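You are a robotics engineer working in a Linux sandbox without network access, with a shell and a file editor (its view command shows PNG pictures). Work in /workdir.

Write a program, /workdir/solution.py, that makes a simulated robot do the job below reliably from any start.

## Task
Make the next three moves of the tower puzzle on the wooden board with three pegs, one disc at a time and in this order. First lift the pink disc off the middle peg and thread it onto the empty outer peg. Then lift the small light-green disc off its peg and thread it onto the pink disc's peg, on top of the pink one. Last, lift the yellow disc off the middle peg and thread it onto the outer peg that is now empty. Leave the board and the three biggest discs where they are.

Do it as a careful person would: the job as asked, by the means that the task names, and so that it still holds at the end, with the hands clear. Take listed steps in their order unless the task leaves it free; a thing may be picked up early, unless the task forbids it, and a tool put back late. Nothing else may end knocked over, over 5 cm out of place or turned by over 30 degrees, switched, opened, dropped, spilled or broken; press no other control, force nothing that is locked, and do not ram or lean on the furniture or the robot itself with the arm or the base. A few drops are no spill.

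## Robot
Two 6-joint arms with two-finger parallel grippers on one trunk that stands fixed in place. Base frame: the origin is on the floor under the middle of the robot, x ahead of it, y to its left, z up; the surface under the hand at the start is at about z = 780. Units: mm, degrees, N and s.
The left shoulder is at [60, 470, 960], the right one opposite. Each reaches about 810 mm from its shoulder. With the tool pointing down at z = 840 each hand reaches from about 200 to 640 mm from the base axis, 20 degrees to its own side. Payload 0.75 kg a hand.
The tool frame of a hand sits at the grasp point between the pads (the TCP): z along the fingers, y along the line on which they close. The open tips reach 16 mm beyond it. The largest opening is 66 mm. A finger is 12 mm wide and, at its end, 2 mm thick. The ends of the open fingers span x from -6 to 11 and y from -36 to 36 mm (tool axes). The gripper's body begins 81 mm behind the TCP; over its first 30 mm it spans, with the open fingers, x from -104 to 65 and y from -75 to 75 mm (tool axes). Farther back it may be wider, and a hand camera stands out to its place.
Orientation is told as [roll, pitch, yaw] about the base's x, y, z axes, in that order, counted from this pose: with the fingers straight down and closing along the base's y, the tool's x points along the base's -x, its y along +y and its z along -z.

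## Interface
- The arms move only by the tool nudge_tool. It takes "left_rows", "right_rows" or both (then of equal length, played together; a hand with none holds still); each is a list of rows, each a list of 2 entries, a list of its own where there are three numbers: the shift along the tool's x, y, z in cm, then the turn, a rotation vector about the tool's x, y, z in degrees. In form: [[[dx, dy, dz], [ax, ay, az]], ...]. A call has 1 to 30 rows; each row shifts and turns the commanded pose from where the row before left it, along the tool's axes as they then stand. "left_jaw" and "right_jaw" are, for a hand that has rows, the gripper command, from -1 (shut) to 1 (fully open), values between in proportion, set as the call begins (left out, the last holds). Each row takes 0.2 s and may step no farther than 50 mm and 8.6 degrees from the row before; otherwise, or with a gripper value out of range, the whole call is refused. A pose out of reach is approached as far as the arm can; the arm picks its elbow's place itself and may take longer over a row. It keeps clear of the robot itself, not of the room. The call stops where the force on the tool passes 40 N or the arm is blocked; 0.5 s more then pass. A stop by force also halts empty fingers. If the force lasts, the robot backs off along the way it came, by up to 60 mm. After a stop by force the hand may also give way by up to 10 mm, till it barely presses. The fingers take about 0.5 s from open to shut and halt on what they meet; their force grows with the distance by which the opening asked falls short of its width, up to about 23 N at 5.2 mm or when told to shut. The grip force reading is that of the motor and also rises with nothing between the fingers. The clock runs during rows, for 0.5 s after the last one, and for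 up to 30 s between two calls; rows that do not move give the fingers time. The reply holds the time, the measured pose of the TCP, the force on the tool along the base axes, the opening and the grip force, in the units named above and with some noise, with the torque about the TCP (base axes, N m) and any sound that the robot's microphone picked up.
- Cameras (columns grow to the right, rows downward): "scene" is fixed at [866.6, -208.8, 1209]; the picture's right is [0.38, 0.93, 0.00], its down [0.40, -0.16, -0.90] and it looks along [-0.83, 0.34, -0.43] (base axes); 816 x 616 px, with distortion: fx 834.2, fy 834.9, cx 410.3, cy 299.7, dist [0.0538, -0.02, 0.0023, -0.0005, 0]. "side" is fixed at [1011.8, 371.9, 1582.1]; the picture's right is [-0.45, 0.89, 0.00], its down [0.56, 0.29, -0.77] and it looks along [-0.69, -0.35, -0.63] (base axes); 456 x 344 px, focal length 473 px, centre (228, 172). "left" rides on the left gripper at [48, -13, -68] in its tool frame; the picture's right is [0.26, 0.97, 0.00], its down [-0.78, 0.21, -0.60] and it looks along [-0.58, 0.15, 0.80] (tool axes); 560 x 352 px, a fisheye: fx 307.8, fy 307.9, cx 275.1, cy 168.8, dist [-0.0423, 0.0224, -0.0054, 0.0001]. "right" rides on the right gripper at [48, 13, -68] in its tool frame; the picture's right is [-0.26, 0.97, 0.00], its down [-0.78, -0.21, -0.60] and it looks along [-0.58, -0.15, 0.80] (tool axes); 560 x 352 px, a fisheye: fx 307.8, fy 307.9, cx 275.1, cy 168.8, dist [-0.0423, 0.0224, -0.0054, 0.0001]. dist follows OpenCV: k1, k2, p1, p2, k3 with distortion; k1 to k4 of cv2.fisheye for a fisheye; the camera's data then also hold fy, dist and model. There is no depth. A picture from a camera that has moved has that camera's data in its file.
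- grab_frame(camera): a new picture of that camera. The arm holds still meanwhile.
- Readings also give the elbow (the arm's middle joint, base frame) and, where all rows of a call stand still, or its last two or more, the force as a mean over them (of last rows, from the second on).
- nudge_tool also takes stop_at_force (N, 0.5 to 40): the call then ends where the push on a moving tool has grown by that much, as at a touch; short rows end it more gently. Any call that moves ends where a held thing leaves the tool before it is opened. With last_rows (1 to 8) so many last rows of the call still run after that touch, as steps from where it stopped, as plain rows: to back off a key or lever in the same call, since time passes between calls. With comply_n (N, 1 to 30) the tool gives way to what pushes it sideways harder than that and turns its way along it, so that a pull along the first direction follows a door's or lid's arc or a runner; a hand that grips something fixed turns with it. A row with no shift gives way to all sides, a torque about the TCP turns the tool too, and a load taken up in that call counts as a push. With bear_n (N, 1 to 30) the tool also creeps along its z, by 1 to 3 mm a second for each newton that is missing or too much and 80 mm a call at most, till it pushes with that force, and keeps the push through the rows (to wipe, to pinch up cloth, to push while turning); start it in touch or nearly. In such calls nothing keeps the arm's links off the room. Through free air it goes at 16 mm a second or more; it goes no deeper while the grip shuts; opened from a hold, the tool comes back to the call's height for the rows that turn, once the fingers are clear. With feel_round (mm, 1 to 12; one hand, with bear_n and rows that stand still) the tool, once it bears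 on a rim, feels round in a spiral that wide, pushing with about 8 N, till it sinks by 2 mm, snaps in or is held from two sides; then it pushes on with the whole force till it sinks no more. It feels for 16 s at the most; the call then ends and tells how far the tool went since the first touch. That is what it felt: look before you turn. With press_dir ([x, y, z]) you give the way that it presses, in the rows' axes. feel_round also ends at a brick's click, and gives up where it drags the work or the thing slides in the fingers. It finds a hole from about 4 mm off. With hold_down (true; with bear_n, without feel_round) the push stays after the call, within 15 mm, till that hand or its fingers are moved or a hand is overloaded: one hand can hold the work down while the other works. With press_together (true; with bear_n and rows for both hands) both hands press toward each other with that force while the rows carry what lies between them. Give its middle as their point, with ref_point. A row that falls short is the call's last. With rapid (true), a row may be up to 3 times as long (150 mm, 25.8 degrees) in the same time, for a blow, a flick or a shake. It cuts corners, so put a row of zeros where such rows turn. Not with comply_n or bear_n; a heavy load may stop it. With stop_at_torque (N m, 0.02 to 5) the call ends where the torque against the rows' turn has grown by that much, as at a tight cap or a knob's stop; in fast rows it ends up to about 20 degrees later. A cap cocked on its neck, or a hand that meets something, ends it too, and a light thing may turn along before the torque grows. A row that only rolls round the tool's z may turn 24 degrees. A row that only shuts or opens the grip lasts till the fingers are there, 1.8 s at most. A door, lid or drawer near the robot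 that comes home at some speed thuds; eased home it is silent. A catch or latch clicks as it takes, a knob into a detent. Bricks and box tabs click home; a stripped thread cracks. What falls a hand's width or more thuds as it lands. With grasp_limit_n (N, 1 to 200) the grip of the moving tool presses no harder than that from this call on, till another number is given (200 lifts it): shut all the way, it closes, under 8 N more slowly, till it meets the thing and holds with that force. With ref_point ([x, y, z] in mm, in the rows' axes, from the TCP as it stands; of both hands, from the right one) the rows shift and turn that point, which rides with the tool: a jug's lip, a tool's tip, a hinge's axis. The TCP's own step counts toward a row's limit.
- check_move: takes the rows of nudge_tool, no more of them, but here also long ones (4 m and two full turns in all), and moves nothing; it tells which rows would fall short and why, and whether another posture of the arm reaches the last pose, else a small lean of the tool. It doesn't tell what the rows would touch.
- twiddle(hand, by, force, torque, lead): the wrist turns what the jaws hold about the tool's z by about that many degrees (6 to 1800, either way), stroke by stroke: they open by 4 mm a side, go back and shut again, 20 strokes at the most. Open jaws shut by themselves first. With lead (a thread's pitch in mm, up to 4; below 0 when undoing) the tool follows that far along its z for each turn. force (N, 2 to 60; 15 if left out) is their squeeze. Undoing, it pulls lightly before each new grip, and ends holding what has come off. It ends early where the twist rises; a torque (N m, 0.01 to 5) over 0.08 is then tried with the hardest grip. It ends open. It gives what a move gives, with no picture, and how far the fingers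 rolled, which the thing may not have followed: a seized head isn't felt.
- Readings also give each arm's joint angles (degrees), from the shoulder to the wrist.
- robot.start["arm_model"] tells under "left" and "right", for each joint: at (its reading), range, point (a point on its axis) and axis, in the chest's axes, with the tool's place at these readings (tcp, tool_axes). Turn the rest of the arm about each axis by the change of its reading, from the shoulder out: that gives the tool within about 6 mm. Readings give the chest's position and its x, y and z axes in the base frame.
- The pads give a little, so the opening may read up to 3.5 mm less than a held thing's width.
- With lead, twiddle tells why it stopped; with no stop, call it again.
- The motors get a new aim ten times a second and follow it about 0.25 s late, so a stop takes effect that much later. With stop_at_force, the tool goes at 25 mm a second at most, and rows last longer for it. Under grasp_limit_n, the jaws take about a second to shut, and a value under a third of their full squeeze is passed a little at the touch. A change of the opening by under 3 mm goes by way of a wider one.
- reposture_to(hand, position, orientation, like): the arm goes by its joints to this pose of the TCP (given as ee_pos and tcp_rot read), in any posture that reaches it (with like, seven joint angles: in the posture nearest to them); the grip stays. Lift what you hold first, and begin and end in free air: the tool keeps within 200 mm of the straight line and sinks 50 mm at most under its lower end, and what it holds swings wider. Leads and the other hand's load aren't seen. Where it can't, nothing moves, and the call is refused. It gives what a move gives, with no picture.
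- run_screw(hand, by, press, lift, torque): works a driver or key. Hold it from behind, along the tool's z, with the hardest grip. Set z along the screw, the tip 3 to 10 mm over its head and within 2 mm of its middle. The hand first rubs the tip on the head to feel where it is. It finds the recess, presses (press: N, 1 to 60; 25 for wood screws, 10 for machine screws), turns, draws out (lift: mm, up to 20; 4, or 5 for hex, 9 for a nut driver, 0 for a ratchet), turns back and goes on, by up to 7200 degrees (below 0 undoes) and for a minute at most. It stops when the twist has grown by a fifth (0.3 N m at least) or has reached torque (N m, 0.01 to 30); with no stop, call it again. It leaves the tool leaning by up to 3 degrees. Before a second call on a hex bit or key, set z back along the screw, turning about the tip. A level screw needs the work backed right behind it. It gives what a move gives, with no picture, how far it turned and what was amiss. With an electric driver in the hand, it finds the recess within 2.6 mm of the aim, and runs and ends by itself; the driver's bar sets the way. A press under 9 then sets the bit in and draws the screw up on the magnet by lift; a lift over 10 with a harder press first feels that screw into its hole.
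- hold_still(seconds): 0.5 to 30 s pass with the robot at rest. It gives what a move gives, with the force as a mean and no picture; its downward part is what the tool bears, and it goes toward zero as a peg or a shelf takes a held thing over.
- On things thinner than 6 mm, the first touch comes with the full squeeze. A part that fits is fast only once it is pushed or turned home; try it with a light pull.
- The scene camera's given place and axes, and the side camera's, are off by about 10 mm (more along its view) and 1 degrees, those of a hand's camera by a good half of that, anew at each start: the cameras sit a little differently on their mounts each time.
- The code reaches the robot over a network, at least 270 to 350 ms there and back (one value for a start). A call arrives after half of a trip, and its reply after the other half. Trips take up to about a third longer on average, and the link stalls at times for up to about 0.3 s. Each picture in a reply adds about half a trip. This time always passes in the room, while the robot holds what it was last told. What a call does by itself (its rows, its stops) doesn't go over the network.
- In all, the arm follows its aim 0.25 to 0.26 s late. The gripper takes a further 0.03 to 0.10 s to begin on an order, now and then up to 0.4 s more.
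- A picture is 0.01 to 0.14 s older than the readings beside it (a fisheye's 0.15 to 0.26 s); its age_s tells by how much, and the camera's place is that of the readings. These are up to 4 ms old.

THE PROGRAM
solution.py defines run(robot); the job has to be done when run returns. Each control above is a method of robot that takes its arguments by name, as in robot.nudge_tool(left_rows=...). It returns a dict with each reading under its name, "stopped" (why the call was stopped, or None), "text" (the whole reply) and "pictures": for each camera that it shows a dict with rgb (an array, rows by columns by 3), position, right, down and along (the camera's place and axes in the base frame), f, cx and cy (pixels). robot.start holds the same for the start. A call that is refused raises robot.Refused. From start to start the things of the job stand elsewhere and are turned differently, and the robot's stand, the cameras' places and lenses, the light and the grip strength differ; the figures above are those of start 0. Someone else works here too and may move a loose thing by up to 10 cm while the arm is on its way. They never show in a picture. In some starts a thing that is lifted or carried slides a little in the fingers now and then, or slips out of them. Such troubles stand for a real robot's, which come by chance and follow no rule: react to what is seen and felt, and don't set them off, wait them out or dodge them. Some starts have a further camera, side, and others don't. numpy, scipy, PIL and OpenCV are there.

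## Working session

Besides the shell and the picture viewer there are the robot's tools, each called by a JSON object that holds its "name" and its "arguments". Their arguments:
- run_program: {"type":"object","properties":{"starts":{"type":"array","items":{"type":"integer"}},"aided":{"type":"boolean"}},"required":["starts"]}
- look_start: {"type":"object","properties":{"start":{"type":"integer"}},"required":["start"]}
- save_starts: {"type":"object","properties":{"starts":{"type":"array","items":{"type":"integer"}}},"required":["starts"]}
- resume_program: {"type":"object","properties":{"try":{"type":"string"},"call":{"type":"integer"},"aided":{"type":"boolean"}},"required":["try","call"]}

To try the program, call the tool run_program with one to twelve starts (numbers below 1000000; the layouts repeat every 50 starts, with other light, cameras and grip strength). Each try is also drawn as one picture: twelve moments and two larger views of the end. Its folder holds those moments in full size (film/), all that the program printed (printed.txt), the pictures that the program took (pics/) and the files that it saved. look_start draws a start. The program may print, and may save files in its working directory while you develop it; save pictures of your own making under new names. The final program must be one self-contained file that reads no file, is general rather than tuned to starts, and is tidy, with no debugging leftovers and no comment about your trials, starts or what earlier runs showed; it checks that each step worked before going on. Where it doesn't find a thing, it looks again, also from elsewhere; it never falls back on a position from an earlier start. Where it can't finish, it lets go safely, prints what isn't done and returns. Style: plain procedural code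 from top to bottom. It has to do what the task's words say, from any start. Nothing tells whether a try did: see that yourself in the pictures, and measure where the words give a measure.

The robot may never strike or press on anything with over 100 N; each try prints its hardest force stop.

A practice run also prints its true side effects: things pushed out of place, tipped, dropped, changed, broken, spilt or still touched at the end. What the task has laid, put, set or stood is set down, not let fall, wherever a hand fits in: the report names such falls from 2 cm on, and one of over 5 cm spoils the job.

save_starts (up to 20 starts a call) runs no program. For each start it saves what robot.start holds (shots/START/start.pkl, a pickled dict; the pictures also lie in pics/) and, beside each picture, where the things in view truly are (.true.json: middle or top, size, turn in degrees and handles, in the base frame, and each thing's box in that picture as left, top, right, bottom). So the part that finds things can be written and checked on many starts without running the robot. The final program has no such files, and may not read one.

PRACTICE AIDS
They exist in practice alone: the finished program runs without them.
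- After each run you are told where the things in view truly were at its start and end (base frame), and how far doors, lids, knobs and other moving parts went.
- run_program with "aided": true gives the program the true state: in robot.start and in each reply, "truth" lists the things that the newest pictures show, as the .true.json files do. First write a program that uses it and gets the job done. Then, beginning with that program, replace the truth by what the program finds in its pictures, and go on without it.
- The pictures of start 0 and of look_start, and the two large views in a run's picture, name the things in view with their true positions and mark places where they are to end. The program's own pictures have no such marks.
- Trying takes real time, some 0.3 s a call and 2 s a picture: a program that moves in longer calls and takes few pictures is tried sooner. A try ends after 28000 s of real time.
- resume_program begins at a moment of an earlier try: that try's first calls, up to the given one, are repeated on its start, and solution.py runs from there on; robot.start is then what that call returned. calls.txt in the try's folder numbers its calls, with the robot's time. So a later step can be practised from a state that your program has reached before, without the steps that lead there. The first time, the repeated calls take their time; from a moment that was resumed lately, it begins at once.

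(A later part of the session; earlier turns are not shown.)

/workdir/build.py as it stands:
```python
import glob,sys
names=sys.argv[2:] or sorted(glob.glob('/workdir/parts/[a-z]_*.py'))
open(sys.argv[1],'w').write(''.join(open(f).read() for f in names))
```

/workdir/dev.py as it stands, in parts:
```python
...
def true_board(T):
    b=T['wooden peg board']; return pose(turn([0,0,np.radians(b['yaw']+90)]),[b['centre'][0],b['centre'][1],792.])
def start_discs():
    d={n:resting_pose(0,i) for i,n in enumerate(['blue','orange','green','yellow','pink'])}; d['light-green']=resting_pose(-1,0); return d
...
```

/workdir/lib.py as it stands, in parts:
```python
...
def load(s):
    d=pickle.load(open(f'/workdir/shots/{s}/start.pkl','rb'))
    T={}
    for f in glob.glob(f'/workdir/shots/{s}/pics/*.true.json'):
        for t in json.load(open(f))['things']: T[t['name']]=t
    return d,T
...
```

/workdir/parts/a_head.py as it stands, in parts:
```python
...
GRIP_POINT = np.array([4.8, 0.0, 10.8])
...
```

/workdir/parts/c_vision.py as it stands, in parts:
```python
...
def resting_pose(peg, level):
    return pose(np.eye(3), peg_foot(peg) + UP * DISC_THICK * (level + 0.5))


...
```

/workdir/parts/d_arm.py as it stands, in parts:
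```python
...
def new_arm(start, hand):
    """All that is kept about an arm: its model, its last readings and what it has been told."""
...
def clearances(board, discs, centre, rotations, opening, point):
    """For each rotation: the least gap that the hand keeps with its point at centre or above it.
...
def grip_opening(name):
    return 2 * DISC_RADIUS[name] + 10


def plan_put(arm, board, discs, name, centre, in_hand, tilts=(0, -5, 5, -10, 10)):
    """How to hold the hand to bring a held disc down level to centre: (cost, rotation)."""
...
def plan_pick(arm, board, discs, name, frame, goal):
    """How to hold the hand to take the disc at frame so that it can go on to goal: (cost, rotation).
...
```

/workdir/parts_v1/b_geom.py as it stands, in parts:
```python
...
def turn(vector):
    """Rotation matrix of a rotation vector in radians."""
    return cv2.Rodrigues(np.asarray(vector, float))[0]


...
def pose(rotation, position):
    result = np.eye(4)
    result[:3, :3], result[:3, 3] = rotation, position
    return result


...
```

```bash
    while aim[0] > 170 and not joints_allow(arm, pose(leaning(25, 0), aim)):
        aim[:2] += 15 * unit((arm["points"][1] - aim)[:2])
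    move(robot, arm, pose(leaning(25, 0), aim), 40)


def survey(robot, job, arm):
    """Finds the board with the hand's camera: from over where it seems to be, then from elsewhere."""
    for spot in (None, None, (260, 0), (260, 170 * arm["side"]), (260, -170 * arm["side"]), (400, 0), None):
        if spot is not None or job["board"] is not None:
            hover(robot, arm, job["board"][:2, 3] if spot is None else spot)
            if look(robot, job, arm)["board_seen"]:
                return True
        look_from_room(robot, job)
    return False


def change_arm(robot, job, arm):
    """Makes this arm the one that works, with the other out of its way."""
    park(robot, next(other for other in job["arms"] if other is not arm))
    job["arm"] = arm
    return survey(robot, job, arm)


def spot_disc(picture, job, name):
    """Notes where a picture shows the disc: on one of the stacks, or astray near the camera.

    Gives its pose, also if it lies too far off to be noted, or None.
    """
    view, stacked = picture["view"], stacked_discs(job)
    if picture["board_seen"]:
        shares = {peg: fit_disc(picture, view, stacked, name, top_of(job, peg), (1, 0.5, 1))[0] for peg in job["stacks"]}
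        peg = max(shares, key=shares.get)
        if shares[peg] > 0.6:
            job["stacks"][peg].append(name)
            return stacked_discs(job)[name]
    frame = spot_stray(picture, view, stacked, name)
    if frame is not None and np.linalg.norm(apply(view, frame[:3, 3])) < 340:
        job["stray"][name] = frame
    return frame


def find_disc(robot, job, name):
    """Looks for a disc from where the hand is, then from all round. Tells whether it was found."""
    arm = job["arm"]
    job["stray"].clear()
    job["stacks"] = {peg: [other for other in names if other != name] for peg, names in job["stacks"].items()}
    spots = [None, (0, 0), "room", (0, 130), (0, -130), (130, 0), (-130, 0), (-130, 200), (-130, -200), (130, 200), (130, -200)]
    for count in range(len(spots) + 3):
        spot = spots.pop(0) if spots else (0, 0)
        if spot == "room":
            frame = look_from_room(robot, job, name)
        else:
            if spot is not None:
                hover(robot, arm, apply(job["board"], (*spot, 0)))
            frame = spot_disc(look(robot, job, arm), job, name)
        if name in job["stray"] or name in stacked_discs(job):
            return True
        if frame is not None and count % 2 == 0:
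            spots.insert(0, tuple(frame[:2, 3]))
    return False


# ---------------------------------------------------------------- the moves
# Each step gives None if it worked, else a few words on what went wrong.

def has_disc(job, arm):
    return arm["opening"] > 2 * DISC_RADIUS[job["held"]] - 11


def step_to(robot, job, arm, point, rotation, step=8.0, tries=1):
    """Goes to a point of the puzzle's frame, then looks at how things stand."""
    board = job["board"]
    stopped = go(robot, job, arm, point, rotation, step, tries)
    for _ in range(3):
        if job["held"] and not has_disc(job, arm):
            return "it slipped out of the fingers"
        picture = look(robot, job, arm)
        seen = picture["disc_seen"] if job["stray"] else picture["board_seen"]
        if job["held"] and not picture["disc_seen"]:
            take_readings(arm, robot.hold_still(seconds=0.5))
        if seen and (not job["held"] or has_disc(job, arm)):
            break
    else:
        return "the camera has lost sight of it"
    if stopped:
        return f"the arm was stopped ({stopped})"
    if np.linalg.norm(apply(job["board"], point) - apply(board, point)) > 15 or job["board"][:3, 0] @ board[:3, 0] < 0.99:
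        return "the board has been moved"
    return None


def slide(robot, job, arm, axis, height, rotation, stretch=28.0):
    """Moves up or down an upright axis to a height, with a look after each stretch."""
    for _ in range(12):
        now = where(job, arm)[2]
        stretches = int(abs(height - now) / stretch) + 1
        axis = next(iter(job["stray"].values()))[:3, 3] if job["stray"] else axis
        trouble = step_to(robot, job, arm, np.r_[axis[:2], now + (height - now) / stretches], rotation)
        if not trouble and not job["stray"] and np.linalg.norm((where(job, arm) - axis)[:2]) > 7:
            trouble = "the hand has come off its line"
        if trouble or abs(where(job, arm)[2] - height) < 4:
            return trouble
    return "the hand makes no headway"


def settle(robot, job, arm, point, rotation, sideways, height):
    """Goes to a point and corrects until the picture shows it within these bounds (mm), or nearly."""
    for attempt in range(7):
        trouble = step_to(robot, job, arm, point, rotation)
        miss, slack = where(job, arm) - point, 1 + 0.25 * attempt
        if trouble or (np.linalg.norm(miss[:2]) < sideways * slack and abs(miss[2]) < height * slack):
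            return trouble
    return "the hand does not come to rest where it should"


def choose_hold(robot, job, name, target):
    """Settles which arm takes the disc and how. Gives the hand's rotation, or None."""
    def plan(arm):
        discs = {**stacked_discs(job), **job["stray"]}
        frame = discs.pop(name)
        return plan_pick(arm, job["board"], discs, name, frame, top_of(job, target)[:3, 3])

    cost, rotation = plan(job["arm"])
    other = next(arm for arm in job["arms"] if arm is not job["arm"])
    if cost > 8 and plan(other)[0] + 8 < cost and change_arm(robot, job, other):
        return plan(other)[1]
    return rotation if job["arm"] is not other else None


def pick_up(robot, job, name, target):
    """Comes down over the disc with open fingers and grips it."""
    rotation = choose_hold(robot, job, name, target)
    if rotation is None:
        return "neither arm can get at it"
    arm = job["arm"]
    set_opening(robot, arm, grip_opening(name))
    centre = {**stacked_discs(job), **job["stray"]}[name][:3, 3]
    trouble = (step_to(robot, job, arm, np.r_[centre[:2], OVER_PEGS], rotation, 30.0, 2)
               or slide(robot, job, arm, centre, centre[2] + 18, rotation, 45.0))
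    if trouble:
        return trouble
    # A short way up and down again shows the joints' dead bands before they matter.
    frame = {**stacked_discs(job), **job["stray"]}[name]
    trouble = (go(robot, job, arm, frame[:3, 3] + 32 * UP, rotation, tries=3)
               or go(robot, job, arm, frame[:3, 3] + 12 * UP, rotation)
               or settle(robot, job, arm, frame[:3, 3] + 0.5 * UP, rotation, 1.2, 0.9))
    if trouble:
        return trouble
    frame = {**stacked_discs(job), **job["stray"]}[name]
    set_opening(robot, arm, 2 * DISC_RADIUS[name] - 15)
    if abs(arm["opening"] - 2 * DISC_RADIUS[name] + 2) > 5:
        return "the fingers did not close on it"
    job["stray"].clear()
    job["stacks"] = {peg: [other for other in names if other != name] for peg, names in job["stacks"].items()}
    job.update(held=name, in_hand=inverse(true_pose(arm)) @ job["board"] @ frame)
    look(robot, job, arm)
    return None


def lift_clear(robot, job, arm):
    """Lifts the held disc straight up, off its peg if it is on one, till it is over the pegs."""
    rotation, centre = true_pose(arm)[:3, :3], where(job, arm)
    peg = peg_near(centre, 5)
    if peg is None or centre[2] > PEG_HEIGHT + DISC_THICK:
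        return go(robot, job, arm, np.r_[centre[:2], OVER_PEGS], rotation, 12.0, 2)
    return (go(robot, job, arm, peg_foot(peg) + UP * (centre[2] + 6), rotation)
            or slide(robot, job, arm, peg_foot(peg), OVER_PEGS, rotation))


def let_go(robot, job, arm):
    """Opens the fingers just wide enough and takes the hand straight up, over the pegs."""
    if job["held"]:
        set_opening(robot, arm, grip_opening(job["held"]))
        job["held"] = None
    rise(robot, arm, job["board"][2, 3] + OVER_PEGS + 5)


def thread(robot, job, arm, target):
    """Carries the held disc over to a peg, threads it on and brings it down to rest."""
    foot, rest = peg_foot(target), top_of(job, target)[:3, 3]
    rotation = true_pose(arm)[:3, :3]
    if peg_near(where(job, arm), 3) != target or where(job, arm)[2] > PEG_HEIGHT - 8:
        trouble = lift_clear(robot, job, arm)
        for height in (OVER_PEGS, PEG_HEIGHT + 14):
            if trouble:
                return trouble
            rotation = plan_put(arm, job["board"], stacked_discs(job), job["held"], rest, job["in_hand"])[1]
            if rotation is None:
                return "it cannot be threaded as it is held"
            trouble = (step_to(robot, job, arm, foot + UP * height, rotation, 30.0, 2) if height == OVER_PEGS
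                       else settle(robot, job, arm, foot + UP * height, rotation, 1.0, 3.0))
        trouble = trouble or slide(robot, job, arm, foot, PEG_HEIGHT - 4, rotation)
        if trouble or peg_near(where(job, arm), 3.5) != target:
            return trouble or "it has missed the peg"
    return (slide(robot, job, arm, foot, rest[2] + 10, rotation, 30.0)
            or settle(robot, job, arm, rest + 0.3 * UP, rotation, 2.5, 1.2))


def make_move(robot, job, name, target):
    """Gets a disc onto a peg from wherever it is, beginning anew whenever a step goes wrong."""
    trouble = None
    for attempt in range(ATTEMPTS + 1):
        if not job["held"]:
            if not find_disc(robot, job, name):
                return "it is nowhere to be seen"
            if name in job["stacks"][target]:
                return None
        if attempt == ATTEMPTS:
            break
        trouble = (None if job["held"] else pick_up(robot, job, name, target)) or thread(robot, job, job["arm"], target)
        if trouble:
            print(f"The {name} disc: {trouble}.")
        if not trouble or not job["held"] or not has_disc(job, job["arm"]):
            set_opening(robot, job["arm"], grip_opening(name))
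            job["held"] = None
            let_go(robot, job, job["arm"])
    return trouble or "it does not stay on its peg"


def run(robot):
    job = {"stacks": {peg: list(names) for peg, names in FIRST_STACKS.items()}, "stray": {}, "held": None, "board": None,
           "arms": [new_arm(robot.start, hand) for hand in ("left", "right")]}
    look_from_room(robot, job)
    left_first = job["board"] is not None and apply(job["board"], peg_foot(0.5))[1] > 0
    if not change_arm(robot, job, job["arms"][0 if left_first else 1]):
        print("Not done: the puzzle is nowhere to be seen, so no disc was moved.")
        return
    for number, (name, target) in enumerate(MOVES):
        trouble = make_move(robot, job, name, target)
        if trouble:
            print(f"Not done: {', '.join(disc for disc, _ in MOVES[number:])}. The {name} disc: {trouble}.")
            break
    else:
        print("All three moves are made.")
    park(robot, job["arm"])
E
cat > parts/z_dev.py <<'E'


import pickle, time, traceback, copy
np.set_printoptions(precision=1, suppress=True, linewidth=200)
LOG = []
STATE = {"truth": "", "calls": 0}
_look, _go, _run, _track, _follow, _pick, _put, _set, _mm, _room, _spot, _fp = look, go, run, track_board, follow_disc, plan_pick, plan_put, set_opening, measure_mount, look_from_room, spot_disc, fit_puzzle


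def snap(job, arm):
    return ({k: copy.deepcopy(v) for k, v in job.items() if k not in ("arm", "arms")},
            {k: copy.deepcopy(v) for k, v in arm.items() if k != "shots"})


def fit_puzzle(*a, **k):
    STATE["fit"] = _fp(*a, **k); STATE["fits"] = STATE.get("fits", 0) + 1
    return STATE["fit"]


def track_board(picture, job, arm):
    LOG.append(("look", snap(job, arm), STATE["calls"]))
    STATE["fits"] = 0
    view = _track(picture, job, arm)
    f = STATE["fit"]
    STATE["q"] = "n%d " % STATE["fits"] + ("none" if f is None else "q%.2f p%.2f/%d" % (f["samples"]["good"].mean(), *share_seen(f, "peg")))
    return view


def follow_disc(*a):
    r = _follow(*a); STATE["disc"] = r
    return r


def look(robot, job, arm):
    STATE["disc"] = None
    before = None if job["board"] is None else apply(inverse(job["board"]) @ true_pose(arm), GRIP_POINT)
    p = _look(robot, job, arm)
    text = "  #%d %s%s" % (STATE["calls"], "" if p["board_seen"] else "NOBOARD ", STATE["q"])
    if before is not None:
        text += " at%s d%s" % (where(job, arm), apply(inverse(job["board"]) @ true_pose(arm), GRIP_POINT) - before)
    if STATE["disc"]:
        s, f = STATE["disc"]
        text += " D%.2f%s tilt%s" % (s, "" if p["disc_seen"] else "!", np.degrees(np.arcsin(f[:2, 2])))
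        text += " hand%s w%.1f" % ((arm["mount"] @ p["view"] @ f)[:3, 3], arm["opening"]) if job["held"] else " stray%s" % f[:3, 3]
    print(text, STATE["truth"]); STATE["truth"] = ""
    return p


def go(robot, job, arm, point, rotation, *a, **k):
    r = _go(robot, job, arm, point, rotation, *a, **k)
    print("go", point, where(job, arm) - point, r or "")
    return r


def describe(r):
    return "none" if r is None else "lean %.0f heading %.0f" % (np.degrees(np.arccos(-r[2, 2])), np.degrees(np.arctan2(-r[0, 1], r[1, 1])))


def plan_pick(arm, board, discs, name, *a):
    r = _pick(arm, board, discs, name, *a)
    print("PLAN pick", name, arm["hand"], "%.1f" % r[0], describe(r[1]), "board", board[:2, 3], "err", arm["shift_error"][2].round(1), np.degrees(turn_of(arm["turn_error"])))
    return r


def plan_put(*a):
    r = _put(*a)
    if len(a) == 6:
        print("PLAN put %.1f" % r[0], describe(r[1]))
    return r


def set_opening(robot, arm, opening, **k):
    r = _set(robot, arm, opening, **k)
    print("jaw %.1f -> %.1f" % (opening, arm["opening"]), r[arm["hand"] + "_gripper_force"], "t", r["clock"])
    return r


def measure_mount(shots, stated):
    r = _mm(shots, stated)
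    if len(shots) in (2, 6):
        print("mount", r[0][:3, 3] - stated[:3, 3], "%.2f" % r[1])
    return r


def look_from_room(robot, job, name=None):
    r = _room(robot, job, name)
    print("room", None if job["board"] is None else (job["board"][:2, 3], np.degrees(turn_of(job["board"][:3, :3]))[2].round(1)), None if r is None else r[:3, 3], STATE["truth"]); STATE["truth"] = ""
    return r


def spot_disc(picture, job, name):
    r = _spot(picture, job, name)
    print("SPOT", name, None if r is None else (r[:3, 3], r[:3, 2]))
    return r


class Proxy:
    def __init__(self, robot):
        self.robot, self.start, self.Refused, self.last = robot, robot.start, robot.Refused, {}
        self.note(robot.start)

    def note(self, r):
        for t in r.get("truth") or []:
            if t["name"] in ("wooden peg board", "pink disc", "small green disc", "yellow disc"):
                v = (tuple(t["centre"]), t.get("tilt"), t["yaw"] if "board" in t["name"] else "")
                if self.last.get(t["name"]) != v:
                    STATE["truth"] += " %s(%d,%d,%d)/%s%s" % (t["name"][0].upper(), *v[0], v[1], v[2])
                self.last[t["name"]] = v

    def __getattr__(self, name):
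        def call(**kw):
            r = getattr(self.robot, name)(**kw)
            STATE["calls"] += 1
            LOG.append((name, kw, {k: v for k, v in r.items() if k != "pictures"}))
            if name == "grab_frame":
                self.note(r)
            odd = [l for l in r["text"].split("\n") if not l.startswith(("clock", "left", "right", "chest", "taken"))]
            if r.get("stopped") or odd:
                print("  !! #%d" % STATE["calls"], name, r.get("stopped"), odd)
            return r
        return call


def run(robot):
    t = time.time()
    try:
        _run(Proxy(robot))
    except Exception:
        print(traceback.format_exc())
    print("real time %.0f" % (time.time() - t))
    pickle.dump(LOG, open("log.pkl", "wb"))
E
cat lib.py | head -20; cat plantest.py
```

```text
import pickle, json, glob, numpy as np, cv2
def load(s):
    d=pickle.load(open(f'/workdir/shots/{s}/start.pkl','rb'))
    T={}
    for f in glob.glob(f'/workdir/shots/{s}/pics/*.true.json'):
        for t in json.load(open(f))['things']: T[t['name']]=t
    return d,T
def camR(p):
    R=np.array([p['right'],p['down'],p['along']],float).T
    u,_,v=np.linalg.svd(R); return u@v
def projc(p,X):
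    X=np.asarray(X,float); fy=p.get('fy',p['f']); k=p.get('dist',[0]*5)
    if p.get('model')=='fisheye':
        r=np.hypot(X[...,0],X[...,1])+1e-9; t=np.arctan2(r,X[...,2]); t2=t*t
        s=t*(1+t2*(k[0]+t2*(k[1]+t2*(k[2]+t2*k[3]))))/r
        x,y=X[...,0]*s,X[...,1]*s
    else:
        a,b=X[...,0]/X[...,2],X[...,1]/X[...,2]; r2=a*a+b*b
        g=1+r2*(k[0]+r2*(k[1]+r2*k[4]))
        x=a*g+2*k[2]*a*b+k[3]*(r2+2*a*a); y=b*g+k[2]*(r2+2*b*b)+2*k[3]*a*b
from dev import *
seen=set()
for s in range(50):
    d,T=load(s); B=true_board(T); key=(round(B[0,3]/25),round(B[1,3]/30))
    if key in seen: continue
    seen.add(key); out=[]
    for h in('left','right'):
        arm=new_arm(d,h); D=start_discs(); o=h[0]
        for n,tg in (('pink',resting_pose(1,0)),('light-green',resting_pose(1,1)),('yellow',resting_pose(-1,0))):
            cs=[apply(B,c[:3,3]) for c in (D.pop(n),tg)]; cols=puzzle_columns(B,D); w=2*DISC_RADIUS[n]+9; p=plan_holds(arm,B,cols,cs,w); D[n]=tg
            if p is None: o+=' |none'; continue
            g=[heading_costs(arm,B,cols,c,p[1],np.array([a]),w)[1:] for c,a in zip(cs,p[2])]
            o+=' |%.0f t%d %d,%d g%.0f r%.0f'%(p[0],p[1],*p[2],min(x[0][0] for x in g),max(x[1][0] for x in g))
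        if o.count('none')<2: out.append(o)
    print(s,B[:2,3],'  '.join(out))
```

```bash
cd /workdir && cat > plantest.py <<'E'
exec(open('/workdir/dev.py').read())
seen=set(); rng=np.random.default_rng(1); err=float(sys.argv[1])
def de(r): return "%.0f/%.0f" % (np.degrees(np.arccos(-r[2, 2])), np.degrees(np.arctan2(-r[0, 1], r[1, 1])))
t0=time.time();n_=0
for s in range(50):
    d,T=load(s); B=true_board(T); key=(round(B[0,3]/35),round(B[1,3]/50))
    if key in seen: continue
    seen.add(key); out=[]
    for h in('left','right'):
        arm=new_arm(d,h); D=start_discs(); o=h[0]; arm['turn_error']=turn(np.radians(rng.normal(size=3)*err))
        for n,tg in (('pink',resting_pose(1,0)),('light-green',resting_pose(1,1)),('yellow',resting_pose(-1,0))):
            f=D.pop(n); c,r=plan_pick(arm,B,D,n,f,tg[:3,3]); n_+=1
            if r is None: o+=' |none'
            else:
                c2,r2=plan_put(arm,B,D,n,tg[:3,3],pose(r.T,GRIP_POINT))
                g=[clearances(B,D,x[:3,3],y[None],grip_opening(n),GRIP_POINT)[0] for x,y in ((f,r),(tg,r2))]
                o+=' |%.0f %s %s g%.0f'%(c,de(r),de(r2),min(g))
            D[n]=tg
        if o.count('none')<3: out.append(o)
    print(s,B[:2,3].astype(int),'  '.join(out))
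print((time.time()-t0)/n_)
E
python3 plantest.py 0
```

```text
0 [421  12] l |3 50/-0 50/-20 g12 |7 55/-0 55/-10 g9 |13 55/-0 55/-0 g5  r |21 55/-0 55/5 g3 |12 55/15 55/5 g7 |4 50/-0 50/15 g10
1 [379  25] l |3 50/-0 50/-20 g12 |3 50/5 50/-10 g11 |8 50/-0 50/10 g8  r |21 55/-0 55/5 g3 |12 50/15 50/10 g6 |3 45/-0 45/20 g10
2 [ 471 -115] l |16 55/-20 55/-20 g10 |none |none  r |2 45/-0 45/-20 g11 |3 50/10 50/-10 g12 |6 45/-0 45/70 g17
3 [258  75] l |10 45/-0 45/-90 g11 |14 30/10 30/-20 g6 |19 30/-0 30/20 g6  r |none |none |12 45/-0 45/100 g17
4 [421 -33] l |3 50/-0 50/-20 g12 |20 55/-10 55/-10 g4 |none  r |8 55/-0 55/-5 g8 |4 50/15 50/-5 g11 |4 50/-0 50/15 g10
5 [350  75] l |2 50/-0 50/-20 g12 |1 45/20 45/-15 g14 |2 40/-0 40/25 g11  r |none |26 55/15 55/15 g4 |3 45/5 45/25 g11
6 [421 -78] l |3 50/-15 50/-20 g12 |none |none  r |3 50/-0 50/-20 g12 |2 45/10 45/-15 g12 |4 50/-0 50/15 g10
10 [289  25] l |5 35/-0 35/-25 g11 |8 35/10 35/-20 g7 |12 35/-0 35/15 g7  r |none |16 35/30 35/5 g8 |9 35/-0 35/30 g9
11 [421  75] l |4 50/-0 50/-15 g10 |2 50/15 50/-10 g13 |4 45/-0 45/15 g9  r |none |none |6 50/10 50/20 g10
13 [471 -22] l |4 45/-5 45/-15 g10 |24 55/-10 55/-10 g4 |none  r |16 55/-0 55/-0 g5 |9 55/10 55/-0 g10 |5 50/-0 50/15 g10
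14 [309  75] l |2 45/-0 45/-25 g12 |1 40/20 40/-15 g13 |2 40/-0 40/30 g12  r |none |29 50/35 50/15 g4 |4 40/-0 40/25 g11
17 [421  35] l |4 50/-0 50/-20 g12 |3 50/5 50/-10 g11 |8 50/-0 50/5 g7  r |none |19 55/15 55/15 g4 |4 45/-0 45/20 g10
21 [ 421 -131] l |13 55/-20 55/-20 g10 |none |none  r |1 40/-0 40/-30 g13 |2 50/10 50/-10 g12 |6 50/-0 50/15 g10
24 [353  25] l |2 50/-0 50/-20 g12 |2 50/10 50/-10 g12 |7 50/-0 50/10 g8  r |18 55/-0 55/-0 g5 |9 45/15 45/10 g6 |3 45/-0 45/20 g10
30 [ 471 -186] r |1 40/-5 40/-30 g13 |4 50/5 50/-10 g11 |5 45/-5 45/60 g16
31 [381  75] l |3 50/-0 50/-20 g12 |1 45/20 45/-10 g12 |3 45/-0 45/20 g10  r |none |none |4 50/5 50/20 g10
34 [ 421 -178] r |1 40/-0 40/-30 g13 |3 50/5 50/-10 g11 |5 45/-0 45/60 g17
39 [ 471 -130] l |34 50/-35 50/-20 g1 |none |none  r |1 45/-0 45/-25 g12 |3 50/10 50/-10 g12 |6 45/-0 45/70 g17
41 [471  55] l |5 50/-0 50/-10 g9 |4 50/5 50/-10 g11 |9 50/-0 50/5 g7  r |none |none |6 55/10 55/15 g10
0.14933572526563677
```

```bash
cd /workdir && python3 build.py solution.py && python3 -c "import solution"
```

```text
(no output)
```

{"name": "run_program", "arguments": {"starts": [3,13,30,10], "aided": true}}

```text
start 3: the program ran to its end; ended at 103 s after 74 calls; force stops 0; side effects: disc pink is still touched; picture: runs/006_start3/film.png
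truly, at the start (base frame, mm): pink disc middle [258.0, 75.0, 861.0], turned -22.0 degrees; left peg top [261.0, 143.0, 792.0], turned -92.0 degrees; small green disc middle [255.0, 7.0, 800.0], turned -90.0 degrees; yellow disc middle [258.0, 75.0, 846.0], turned -39.0 degrees; right peg top [255.0, 7.0, 792.0], turned -92.0 degrees; large green disc middle [258.0, 75.0, 831.0], turned -56.0 degrees; orange disc middle [258.0, 75.0, 815.0], turned -73.0 degrees; blue disc middle [258.0, 74.0, 800.0], turned -90.0 degrees; wooden peg board middle [258.0, 75.0, 852.0], turned -92.0 degrees; terminal cover middle [553.0, 317.0, 816.0], turned to -0.0 degrees (shut 0.0, open 85.0); red stop button middle [580.0, 423.0, 869.0], slid to 0.0 (shut 0.0, open 4.0); power unit middle [623.0, 364.0, 818.0], turned -90.0 degrees; black capacitor middle [685.0, 408.0, 863.0], turned -90.0 degrees; small grey parts bag middle [642.0, 511.0, 786.0]; servo plug middle [660.0, 532.0, 821.0], turned -8.0 degrees
truly, at the end (base frame, mm): pink disc middle [321.0, 416.0, 1038.0], turned -19.0 degrees; left peg top [261.0, 142.0, 792.0], turned -92.0 degrees; small green disc middle [255.0, 6.0, 800.0], turned -90.0 degrees; yellow disc middle [258.0, 74.0, 846.0], turned -39.0 degrees; right peg top [255.0, 6.0, 792.0], turned -92.0 degrees; power unit middle [623.0, 364.0, 818.0], turned -90.0 degrees; large green disc middle [257.0, 74.0, 831.0], turned -56.0 degrees; orange disc middle [258.0, 75.0, 815.0], turned -73.0 degrees; blue disc middle [257.0, 74.0, 800.0], turned -90.0 degrees; wooden peg board middle [258.0, 74.0, 852.0], turned -92.0 degrees
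truly, parts that move: terminal cover turns from 0 (shut) to 85 (open) degrees: -0 at the start, -0 to -0 on the way, -0 at the end; red stop button slides from 0 (shut) to 4 (open) mm: 0 at the start, 0 to 0 on the way, 0 at the end
hand[ 7.8 -0.1 10.4] w36.3  P(253,112,943)/3
  #51 NOBOARD n2 q0.89 p0.52/21 at[ -0.1  67.7 158.9] d[0. 0. 0.] D1.00 tilt[ 0.3 -0.1] hand[ 7.8 -0.1 10.4] w36.3 
The pink disc: the camera has lost sight of it.
go [ -0.1  67.7 157.8] [-0.8  0.3 -0.7] 
PLAN put 13.8 lean 46 heading -110
go [  0.   68.  157.8] [-0.6  0.6  0.3] 
  #54 NOBOARD n2 q0.87 p0.52/23 at[ -0.6  68.5 158.1] d[0. 0. 0.] D1.00 tilt[0.2 0. ] hand[ 7.7 -0.  10.5] w36.3  P(253,114,942)/3
  #55 NOBOARD n2 q0.85 p0.43/23 at[ -0.6  68.6 158.1] d[0. 0. 0.] D1.00 tilt[ 0.2 -0. ] hand[ 7.8 -0.  10.4] w36.3 
  #56 NOBOARD n2 q0.85 p0.46/24 at[ -0.6  68.5 158.1] d[0. 0. 0.] D1.00 tilt[0.2 0. ] hand[ 7.7 -0.  10.5] w36.3 
The pink disc: the camera has lost sight of it.
go [ -0.6  68.5 157.8] [ 0.4  0.6 -0.4] 
PLAN put 13.9 lean 46 heading -110
go [  0.   68.  157.8] [-1.  -0.4  0.7] 
  #59 NOBOARD n2 q0.88 p0.50/20 at[ -1.   67.6 158.5] d[0. 0. 0.] D1.00 tilt[0.2 0.1] hand[ 7.7 -0.  10.5] w36.3  P(253,113,942)/3
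  #60 NOBOARD n2 q0.88 p0.50/20 at[ -1.   67.6 158.5] d[0. 0. 0.] D1.00 tilt[0.2 0.1] hand[ 7.7 -0.  10.5] w36.3  P(253,113,943)/3
  #61 NOBOARD n2 q0.88 p0.50/20 at[ -1.   67.6 158.5] d[0. 0. 0.] D1.00 tilt[0.2 0. ] hand[ 7.8 -0.1 10.5] w36.3  P(253,112,943)/3
The pink disc: the camera has lost sight of it.
go [ -1.   67.6 157.8] [ 0.5  1.1 -1.2] 
PLAN put 13.8 lean 46 heading -110
go [  0.   68.  157.8] [ 0.1 -0.7  0.4] 
  #65 NOBOARD n2 q0.90 p0.61/23 at[  0.1  67.3 158.2] d[0. 0. 0.] D1.00 tilt[-0.2  0.1] hand[ 7.8 -0.  10.5] w36.3  P(253,112,942)/3
  #66 NOBOARD n2 q0.97 p0.96/23 at[  0.1  67.3 158.2] d[0. 0. 0.] D1.00 tilt[-0.1  0.2] hand[ 7.7 -0.  10.5] w36.3  P(254,112,942)/3
  #67 NOBOARD n2 q0.89 p0.50/24 at[  0.1  67.3 158.2] d[0. 0. 0.] D1.00 tilt[-0.2  0.1] hand[ 7.7 -0.  10.5] w36.3 
The pink disc: the camera has lost sight of it.
go [  0.1  67.3 157.8] [ 0.7  0.7 -0.7] 
PLAN put 13.9 lean 46 heading -110
go [  0.   68.  157.8] [1.1 0.9 1. ] 
  #70 NOBOARD n2 q0.87 p0.46/24 at[  1.   68.9 158.8] d[0. 0. 0.] D1.00 tilt[-0.4 -0.1] hand[ 7.8 -0.  10.5] w36.3  P(254,114,943)/3
  #71 NOBOARD n2 q0.88 p0.50/24 at[  1.   68.9 158.8] d[0. 0. 0.] D0.99 tilt[-0.4 -0.2] hand[ 7.8 -0.1 10.5] w36.3  P(255,114,943)/3
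  #72 NOBOARD n2 q0.91 p0.52/21 at[  1.1  68.9 158.8] d[0. 0. 0.] D1.00 tilt[-0.5 -0.2] hand[ 7.8 -0.  10.5] w36.3  P(255,113,943)/3
The pink disc: the camera has lost sight of it.
Not done: pink, light-green, yellow. The pink disc: the camera has lost sight of it.
real time 211

start 13: the program ran to its end; ended at 251 s after 176 calls; force stops 0; side effects: none; picture: runs/006_start13/film.png
truly, at the start (base frame, mm): pink disc middle [471.0, -22.0, 861.0], turned -22.0 degrees; left peg top [474.0, 46.0, 792.0], turned -92.0 degrees; small green disc middle [468.0, -90.0, 800.0], turned -90.0 degrees; yellow disc middle [472.0, -22.0, 846.0], turned -39.0 degrees; right peg top [468.0, -90.0, 792.0], turned -92.0 degrees; large green disc middle [471.0, -22.0, 831.0], turned -56.0 degrees; orange disc middle [471.0, -22.0, 815.0], turned -73.0 degrees; blue disc middle [471.0, -23.0, 800.0], turned -90.0 degrees; wooden peg board middle [471.0, -22.0, 852.0], turned -92.0 degrees; terminal cover middle [603.0, 267.0, 816.0], turned to -0.0 degrees (shut 0.0, open 85.0); red stop button middle [630.0, 373.0, 869.0], slid to 0.0 (shut 0.0, open 4.0); power unit middle [673.0, 314.0, 818.0], turned -90.0 degrees
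truly, at the end (base frame, mm): pink disc middle [475.0, 45.0, 800.0], turned -32.0 degrees; left peg top [474.0, 45.0, 792.0], turned -92.0 degrees; small green disc middle [473.0, 46.0, 815.0], turned -105.0 degrees; yellow disc middle [470.0, -91.0, 800.0], turned -25.0 degrees; right peg top [468.0, -91.0, 792.0], turned -92.0 degrees; red stop button middle [630.0, 373.0, 869.0], slid to 0.0 (shut 0.0, open 4.0); terminal cover middle [603.0, 267.0, 816.0], turned to -0.0 degrees (shut 0.0, open 85.0)
truly, parts that move: terminal cover turns from 0 (shut) to 85 (open) degrees: -0 at the start, -0 to -0 on the way, -0 at the end; red stop button slides from 0 (shut) to 4 (open) mm: 0 at the start, 0 to 0 on the way, 0 at the end
D1.00 tilt[ 0.3 -0.8] hand[ 4.  -0.  11.6] w42.1  Y(470,-23,902)/1
go [  0.    0.  133.8] [-0.9  0.2 -0.3] 
  #146 n1 q1.00 p1.00/161 at[ -0.8   0.2 133.6] d[0.1 0.  0.1] D1.00 tilt[ 0.2 -0.8] hand[ 4.1 -0.  11.6] w42.1  Y(470,-23,926)/1
go [  0.    0.  157.8] [0.4 0.9 0.6] 
  #148 n1 q1.00 p1.00/93 at[  0.5   1.  158.4] d[0.  0.1 0. ] D1.00 tilt[ 0.  -0.7] hand[ 4.  -0.  11.6] w42.1  Y(472,-22,951)/1
PLAN put 3.0 lean 50 heading 15
go [  0.  -68.  157.8] [ 0.1  0.  -3.1] 
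  #151 n1 q0.98 p0.97/89 at[  0.  -67.9 154.7] d[-0.2  0.1  0. ] D1.00 tilt[-0.   0.2] hand[ 3.9 -0.1 11.8] w42.1  Y(468,-91,947)/0
PLAN put 3.0 lean 50 heading 15
go [  0.  -68.  146.8] [-0.3 -0.8 -0.4] 
  #153 n1 q0.98 p0.96/110 at[ -0.4 -69.2 146.5] d[-0.1 -0.3  0.1] D1.00 tilt[ 0.1 -0.2] hand[ 4.  -0.1 11.7] w42.1  Y(468,-92,939)/0
go [  0.  -68.  146.8] [-0.6 -0.3 -1.5] 
  #155 n1 q0.98 p0.97/109 at[ -0.5 -68.1 145.6] d[0.  0.2 0.3] D0.99 tilt[ 0.3 -0.2] hand[ 4.  -0.1 11.7] w42.1  Y(468,-91,938)/0
go [  0.  -68.  128.8] [-0.2  0.3 -0.8] 
  #157 n1 q0.98 p0.97/146 at[ -0.4 -68.  128. ] d[-0.2 -0.3 -0. ] D1.00 tilt[ 0.2 -0. ] hand[ 4.  -0.1 11.7] w42.1  Y(468,-91,920)/0
go [  0.  -68.  100.4] [-0.   0.1 -1. ] 
  #159 n1 q0.96 p0.96/213 at[ -0.4 -68.   98.9] d[-0.3  0.  -0.5] D0.95 tilt[0.4 0. ] hand[ 4.  -0.1 11.6] w42.1  Y(468,-91,891)/0
go [  0.  -68.   71.8] [ 0.5 -0.9  0.5] 
  #161 n1 q0.93 p0.97/217 at[  0.2 -69.1  72. ] d[-0.2 -0.2 -0.3] D0.98 tilt[-0.2  0.2] hand[ 4.  -0.1 11.6] w42.1  Y(469,-92,864)/0
go [  0.  -68.   44.8] [ 0.9 -0.5  0.8] 
  #163 n1 q0.85 p0.96/164 at[  1.  -69.1  45.2] d[-0.  -0.6 -0.4] D0.95 tilt[ 0.1 -0. ] hand[ 4.  -0.1 11.8] w42.1  Y(469,-92,837)/0
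go [  0.  -68.   17.6] [-0.4  0.8 -0. ] 
  #165 n1 q0.80 p0.88/86 at[ -0.9 -67.4  17.4] d[-0.6 -0.1 -0.2] D1.00 tilt[ 0.3 -0.5] hand[ 3.9 -0.2 11.8] w42.1  Y(468,-90,810)/0
go [  0. -68.   8.] [ 0.6 -1.  -0.3] 
  #167 n1 q0.81 p0.95/74 at[  0.7 -69.    7.8] d[ 0.4 -0.2  0.2] D0.92 tilt[0.7 0.3] hand[ 4.   0.  11.7] w42.1  Y(469,-92,800)/0
jaw 53.8 -> 54.4 0.0 t 235.4
  #170 n1 q1.00 p1.00/83 at[  0.5 -69.2 155.3] d[1.  1.3 1.5]  Y(470,-91,800)/0
SPOT yellow (array([332.9, 372.3,  -7.3]), array([0.1, 0.3, 1. ]))
  #172 n1 q1.00 p1.00/120 at[-15.3  26.1 181.5] d[1.  1.6 0.6] 
SPOT yellow (array([308.9, 322. ,  -6.4]), array([0. , 0.3, 1. ]))
  #174 n1 q0.97 p0.96/138 at[-84.3  -4.7 179.8] d[-0.6 -0.9  0.1] 
SPOT yellow (array([  0. , -68. ,   7.7]), array([0., 0., 1.]))
All three moves are made.
real time 440

start 30: the program ran to its end; ended at 239 s after 170 calls; force stops 0; side effects: none; picture: runs/006_start30/film.png
truly, at the start (base frame, mm): pink disc middle [471.0, -186.0, 861.0], turned -22.0 degrees; left peg top [474.0, -118.0, 792.0], turned -92.0 degrees; small green disc middle [468.0, -254.0, 800.0], turned -90.0 degrees; yellow disc middle [471.0, -187.0, 846.0], turned -39.0 degrees; right peg top [468.0, -254.0, 792.0], turned -92.0 degrees; large green disc middle [471.0, -186.0, 831.0], turned -56.0 degrees; orange disc middle [471.0, -186.0, 815.0], turned -73.0 degrees; blue disc middle [471.0, -187.0, 800.0], turned -90.0 degrees; wooden peg board middle [471.0, -186.0, 852.0], turned -92.0 degrees; terminal cover middle [603.0, 217.0, 816.0], turned to -0.0 degrees (shut 0.0, open 85.0); red stop button middle [630.0, 323.0, 869.0], slid to 0.0 (shut 0.0, open 4.0); mains cord middle [723.0, -121.0, 783.0]; power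 unit middle [673.0, 264.0, 818.0], turned -90.0 degrees
truly, at the end (base frame, mm): pink disc middle [477.0, -118.0, 800.0], turned -47.0 degrees; left peg top [477.0, -120.0, 792.0], turned -93.0 degrees; small green disc middle [478.0, -121.0, 815.0], turned -110.0 degrees; yellow disc middle [470.0, -256.0, 800.0], turned 20.0 degrees; right peg top [470.0, -256.0, 792.0], turned -93.0 degrees; large green disc middle [474.0, -188.0, 831.0], turned -57.0 degrees; orange disc middle [474.0, -187.0, 815.0], turned -74.0 degrees; red stop button middle [630.0, 323.0, 869.0], slid to 0.0 (shut 0.0, open 4.0); blue disc middle [473.0, -188.0, 800.0], turned -91.0 degrees; wooden peg board middle [473.0, -188.0, 852.0], turned -93.0 degrees; terminal cover middle [603.0, 217.0, 816.0], turned to -0.0 degrees (shut 0.0, open 85.0)
truly, parts that move: terminal cover turns from 0 (shut) to 85 (open) degrees: -0 at the start, -0 to -0 on the way, -0 at the end; red stop button slides from 0 (shut) to 4 (open) mm: 0 at the start, 0 to 0 on the way, 0 at the end
1 11.1] w42.6  Y(463,-250,946)/2
PLAN put 3.9 lean 45 heading 55
go [  0.  -68.  146.8] [ 0.2 -1.8  0.1] 
  #142 n1 q0.94 p0.98/119 at[  0.8 -68.5 140.8] d[ 0.6  1.2 -6.1] D0.92 tilt[-0.  -1.4] hand[ 4.7 -0.1 11.1] w42.6  Y(467,-257,924)/5
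go [  0.  -68.  146.8] [ 0.3 -1.6  2.9] 
  #144 n1 q0.95 p0.97/119 at[  0.4 -69.8 145.7] d[ 0.1 -0.2 -4. ] D0.94 tilt[-1.5 -1.4] hand[ 4.7 -0.1 11.1] w42.6  P(476,-118,800)/0 S(477,-121,815)/0 Y(466,-258,933)/4 W(472,-188,852)/0-94.0
go [  0.  -68.  146.8] [0.4 1.4 1.1] 
  #146 n1 q0.97 p0.98/122 at[  0.  -67.6 144.5] d[-0.4 -1.  -3.5] D0.95 tilt[-1.  -0.8] hand[ 4.7 -0.1 11.1] w42.6  Y(467,-256,934)/2
go [  0.  -68.  128.8] [-0.5  0.9 -0.2] 
  #148 n1 q0.95 p0.96/116 at[ -0.7 -67.2 127. ] d[-0.2 -0.2 -1.5] D0.93 tilt[-0.4 -0.5] hand[ 4.7 -0.1 11.2] w42.6  Y(466,-255,919)/1
go [  0.  -68.   99.7] [ 0.4  0.5 -0.3] 
  #150 n1 q0.92 p0.94/139 at[  0.7 -66.4 100. ] d[0.3 1.1 0.7] D0.93 tilt[-0.8 -0.2] hand[ 4.7 -0.1 11.2] w42.6  Y(467,-255,892)/1
go [  0.  -68.   72.5] [-1.5 -2.6 -1.8] 
  #152 n1 q0.93 p0.98/158 at[ -1.2 -70.   71.2] d[0.4 0.7 0.4] D0.91 tilt[ 0.  -0.4] hand[ 4.8 -0.1 11.1] w42.6  P(476,-119,800)/0 S(477,-122,815)/0 Y(465,-258,863)/0 W(471,-189,852)/0-94.0
go [  0.  -68.   44.4] [0.  0.4 0.1] 
  #154 n1 q0.91 p0.98/168 at[  0.  -67.   44.7] d[0.1 0.6 0.2] D0.91 tilt[-0.4 -0.3] hand[ 4.8 -0.  11. ] w42.6  Y(467,-255,837)/0
go [  0.  -68.   17.6] [2.1 1.4 2.4] 
  #156 n1 q0.82 p0.90/126 at[  1.6 -66.4  20.9] d[-0.6  0.   0.7] D1.00 tilt[ 0.3 -0.3] hand[ 4.7 -0.1 11.1] w42.6  P(477,-118,800)/0 S(478,-121,815)/0 Y(470,-255,813)/0 W(472,-188,852)/0-93.0
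go [  0. -68.   8.] [2.2 0.1 1. ] 
  #158 n1 q0.77 p0.90/106 at[  1.  -68.1   9.2] d[-1.1  0.1  0.4] D0.95 tilt[0. 0.] hand[ 4.9 -0.1 10.9] w42.6  Y(470,-256,802)/1 W(473,-188,852)/0-93.0
go [  0. -68.   8.] [1.5 0.9 1.7] 
  #160 n1 q0.76 p0.91/106 at[  1.5 -67.2   9.7] d[ 0. -0. -0.] D0.95 tilt[ 0.3 -0. ] hand[ 4.9 -0.1 10.9] w42.6  Y(471,-255,802)/1
go [  0. -68.   8.] [ 0.4  0.  -0.1] 
  #162 n1 q0.80 p0.90/105 at[  0.1 -68.    7.7] d[-0.2 -0.  -0.2] D1.00 tilt[0.2 0.2] hand[ 4.9 -0.1 10.9] w42.6  Y(470,-256,800)/1
jaw 53.8 -> 53.5 0.1 t 223.8
  #165 n1 q0.97 p0.98/129 at[ -1.5 -71.8 148.1] d[-0.7 -3.7 -4.5]  Y(470,-256,800)/0
SPOT yellow (array([303. , 531.6,  -6.9]), array([0.2, 0.2, 1. ]))
  #168 n1 q0.96 p0.96/138 at[-34.2 185.6 179.9] d[ 0.9 -7.8  5. ] 
SPOT yellow (array([  0. , -68. ,   7.7]), array([0., 0., 1.]))
All three moves are made.
real time 442

start 10: the program ran to its end; ended at 254 s after 180 calls; force stops 0; side effects: none; picture: runs/006_start10/film.png
truly, at the start (base frame, mm): pink disc middle [289.0, 25.0, 861.0], turned -22.0 degrees; left peg top [292.0, 93.0, 792.0], turned -92.0 degrees; small green disc middle [286.0, -43.0, 800.0], turned -90.0 degrees; yellow disc middle [290.0, 25.0, 846.0], turned -39.0 degrees; right peg top [286.0, -43.0, 792.0], turned -92.0 degrees; large green disc middle [289.0, 25.0, 831.0], turned -56.0 degrees; orange disc middle [289.0, 25.0, 815.0], turned -73.0 degrees; blue disc middle [289.0, 24.0, 800.0], turned -90.0 degrees; wooden peg board middle [289.0, 25.0, 852.0], turned -92.0 degrees; terminal cover middle [553.0, 267.0, 816.0], turned to -0.0 degrees (shut 0.0, open 85.0); red stop button middle [580.0, 373.0, 869.0], slid to 0.0 (shut 0.0, open 4.0); mains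 cord middle [673.0, -71.0, 783.0]
truly, at the end (base frame, mm): pink disc middle [293.0, 94.0, 800.0], turned -42.0 degrees; left peg top [292.0, 92.0, 792.0], turned -92.0 degrees; small green disc middle [291.0, 92.0, 815.0], turned -120.0 degrees; yellow disc middle [287.0, -45.0, 800.0], turned -34.0 degrees; right peg top [287.0, -44.0, 792.0], turned -92.0 degrees; red stop button middle [580.0, 373.0, 869.0], slid to 0.0 (shut 0.0, open 4.0); terminal cover middle [553.0, 267.0, 816.0], turned to -0.0 degrees (shut 0.0, open 85.0); black capacitor middle [685.0, 358.0, 863.0], turned -90.0 degrees; servo plug middle [660.0, 482.0, 821.0], turned -8.0 degrees; power unit middle [623.0, 314.0, 818.0], turned -90.0 degrees; small grey parts bag middle [642.0, 461.0, 786.0]; servo drive middle [667.0, 531.0, 819.0], turned -98.0 degrees
truly, parts that move: terminal cover turns from 0 (shut) to 85 (open) degrees: -0 at the start, -0 to -0 on the way, -0 at the end; red stop button slides from 0 (shut) to 4 (open) mm: 0 at the start, 0 to 0 on the way, 0 at the end; laptop lid turns from 0 (shut) to 135 (open) degrees: 115.4 at the start, 115.4 to 115.4 on the way, 115.4 at the end
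.4] d[0.4 0.4 0.2] D1.00 tilt[-0.4 -0.1] hand[ 4.9  0.1 10.3] w42.6  Y(290,25,927)/0
go [  0.    0.  157.8] [ 0.1  0.2 -0.1] 
  #151 n1 q1.00 p1.00/79 at[  0.8   0.6 158.6] d[0.7 0.3 1. ] D1.00 tilt[-0.4 -0.3] hand[ 4.9  0.1 10.3] w42.6  Y(290,25,951)/0
PLAN put 7.6 lean 35 heading 15
go [  0.  -68.  157.8] [ 0.9 -0.3 -1.1] 
  #153 n1 q1.00 p1.00/148 at[  1.  -66.5 155.5] d[ 0.1  1.9 -1.3] D1.00 tilt[ 0.2 -0.1] hand[ 4.9  0.1 10.2] w42.6  Y(288,-42,947)/0
PLAN put 7.7 lean 35 heading 15
go [  0.  -68.  146.8] [ 0.5 -0.2 -4.2] 
  #155 n1 q0.99 p0.98/140 at[  0.3 -67.7 142.5] d[-0.1  0.5 -0.1] D1.00 tilt[ 0.3 -0.2] hand[ 4.9  0.1 10.2] w42.6  Y(287,-43,934)/1
go [  0.  -68.  146.8] [ 0.1 -0.5 -0.9] 
  #157 n1 q0.99 p0.99/145 at[  0.2 -69.  146.6] d[ 0.  -0.6  0.7] D1.00 tilt[ 0.1 -0.2] hand[ 4.9  0.  10.2] w42.6  Y(287,-45,939)/0
go [  0.  -68.  128.8] [ 0.4 -0.7  1.2] 
  #159 n1 q1.00 p1.00/130 at[  0.5 -68.3 129.5] d[ 0.1  0.3 -0.5] D1.00 tilt[0.4 0.4] hand[ 4.9  0.1 10.2] w42.6  Y(287,-44,921)/0
go [  0.  -68.  101.5] [0.2 1.5 0.6] 
  #161 n1 q0.95 p0.98/155 at[  0.2 -67.  101.5] d[-0.  -0.4 -0.6] D1.00 tilt[ 0.3 -0.1] hand[ 4.9  0.1 10.2] w42.6  Y(287,-42,893)/0
go [  0.  -68.   73.6] [-0.3  1.1 -1.5] 
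  #163 n1 q0.93 p0.94/156 at[ -0.4 -67.2  72. ] d[-0.1 -0.3 -0. ] D1.00 tilt[0.1 0.1] hand[ 4.9  0.1 10.2] w42.6  Y(286,-43,864)/0
go [  0.  -68.   44.8] [-0.7  0.3  0.5] 
  #165 n1 q0.93 p0.96/115 at[ -0.9 -67.5  43.8] d[-0.2  0.2 -1.6] D0.99 tilt[0.6 0.1] hand[ 4.9  0.  10.2] w42.6  Y(286,-43,835)/0
go [  0.  -68.   17.6] [-0.9  1.7 -2.2] 
  #167 n1 q0.77 p0.92/83 at[ -0.7 -66.6  15.6] d[-0.1 -0.5  0.4] D0.94 tilt[-0.2 -0.6] hand[ 4.7  0.2 10.7] w42.6  Y(286,-42,808)/1
go [  0. -68.   8.] [ 1.3 -1.2  1.6] 
  #169 n1 q0.69 p0.91/81 at[  0.8 -69.6  10.1] d[-0.2 -0.1  0.4] D0.95 tilt[-0.2  0.4] hand[ 4.9  0.  10.3] w42.6  Y(288,-45,802)/1
go [  0. -68.   8.] [ 0.2 -1.2  0.7] 
  #171 n1 q0.76 p0.95/80 at[  0.1 -68.8   8.5] d[-0.   0.4 -0. ] D1.00 tilt[-0.  -1.8] hand[ 5.  -0.  10.3] w42.2  S(291,92,815)/0 Y(287,-44,801)/2 W(289,24,852)/0-92.0
jaw 53.8 -> 54.0 0.0 t 235.2
  #174 n1 q0.99 p0.99/159 at[  0.5 -68.9 151.9] d[0.2 0.9 1.4]  Y(287,-45,800)/0
SPOT yellow (array([483.4, 311.2,  -6.4]), array([0.2, 0.3, 1. ]))
  #176 NOBOARD n2 none at[371.8 307.  181.4] d[0. 0. 0.] 
SPOT yellow None
  #178 n1 q0.99 p0.99/152 at[-85.4  11.1 172.3] d[ 2.1 -0.3 -1. ] 
SPOT yellow (array([  0. , -68. ,   7.7]), array([0., 0., 1.]))
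All three moves are made.
real time 480
```

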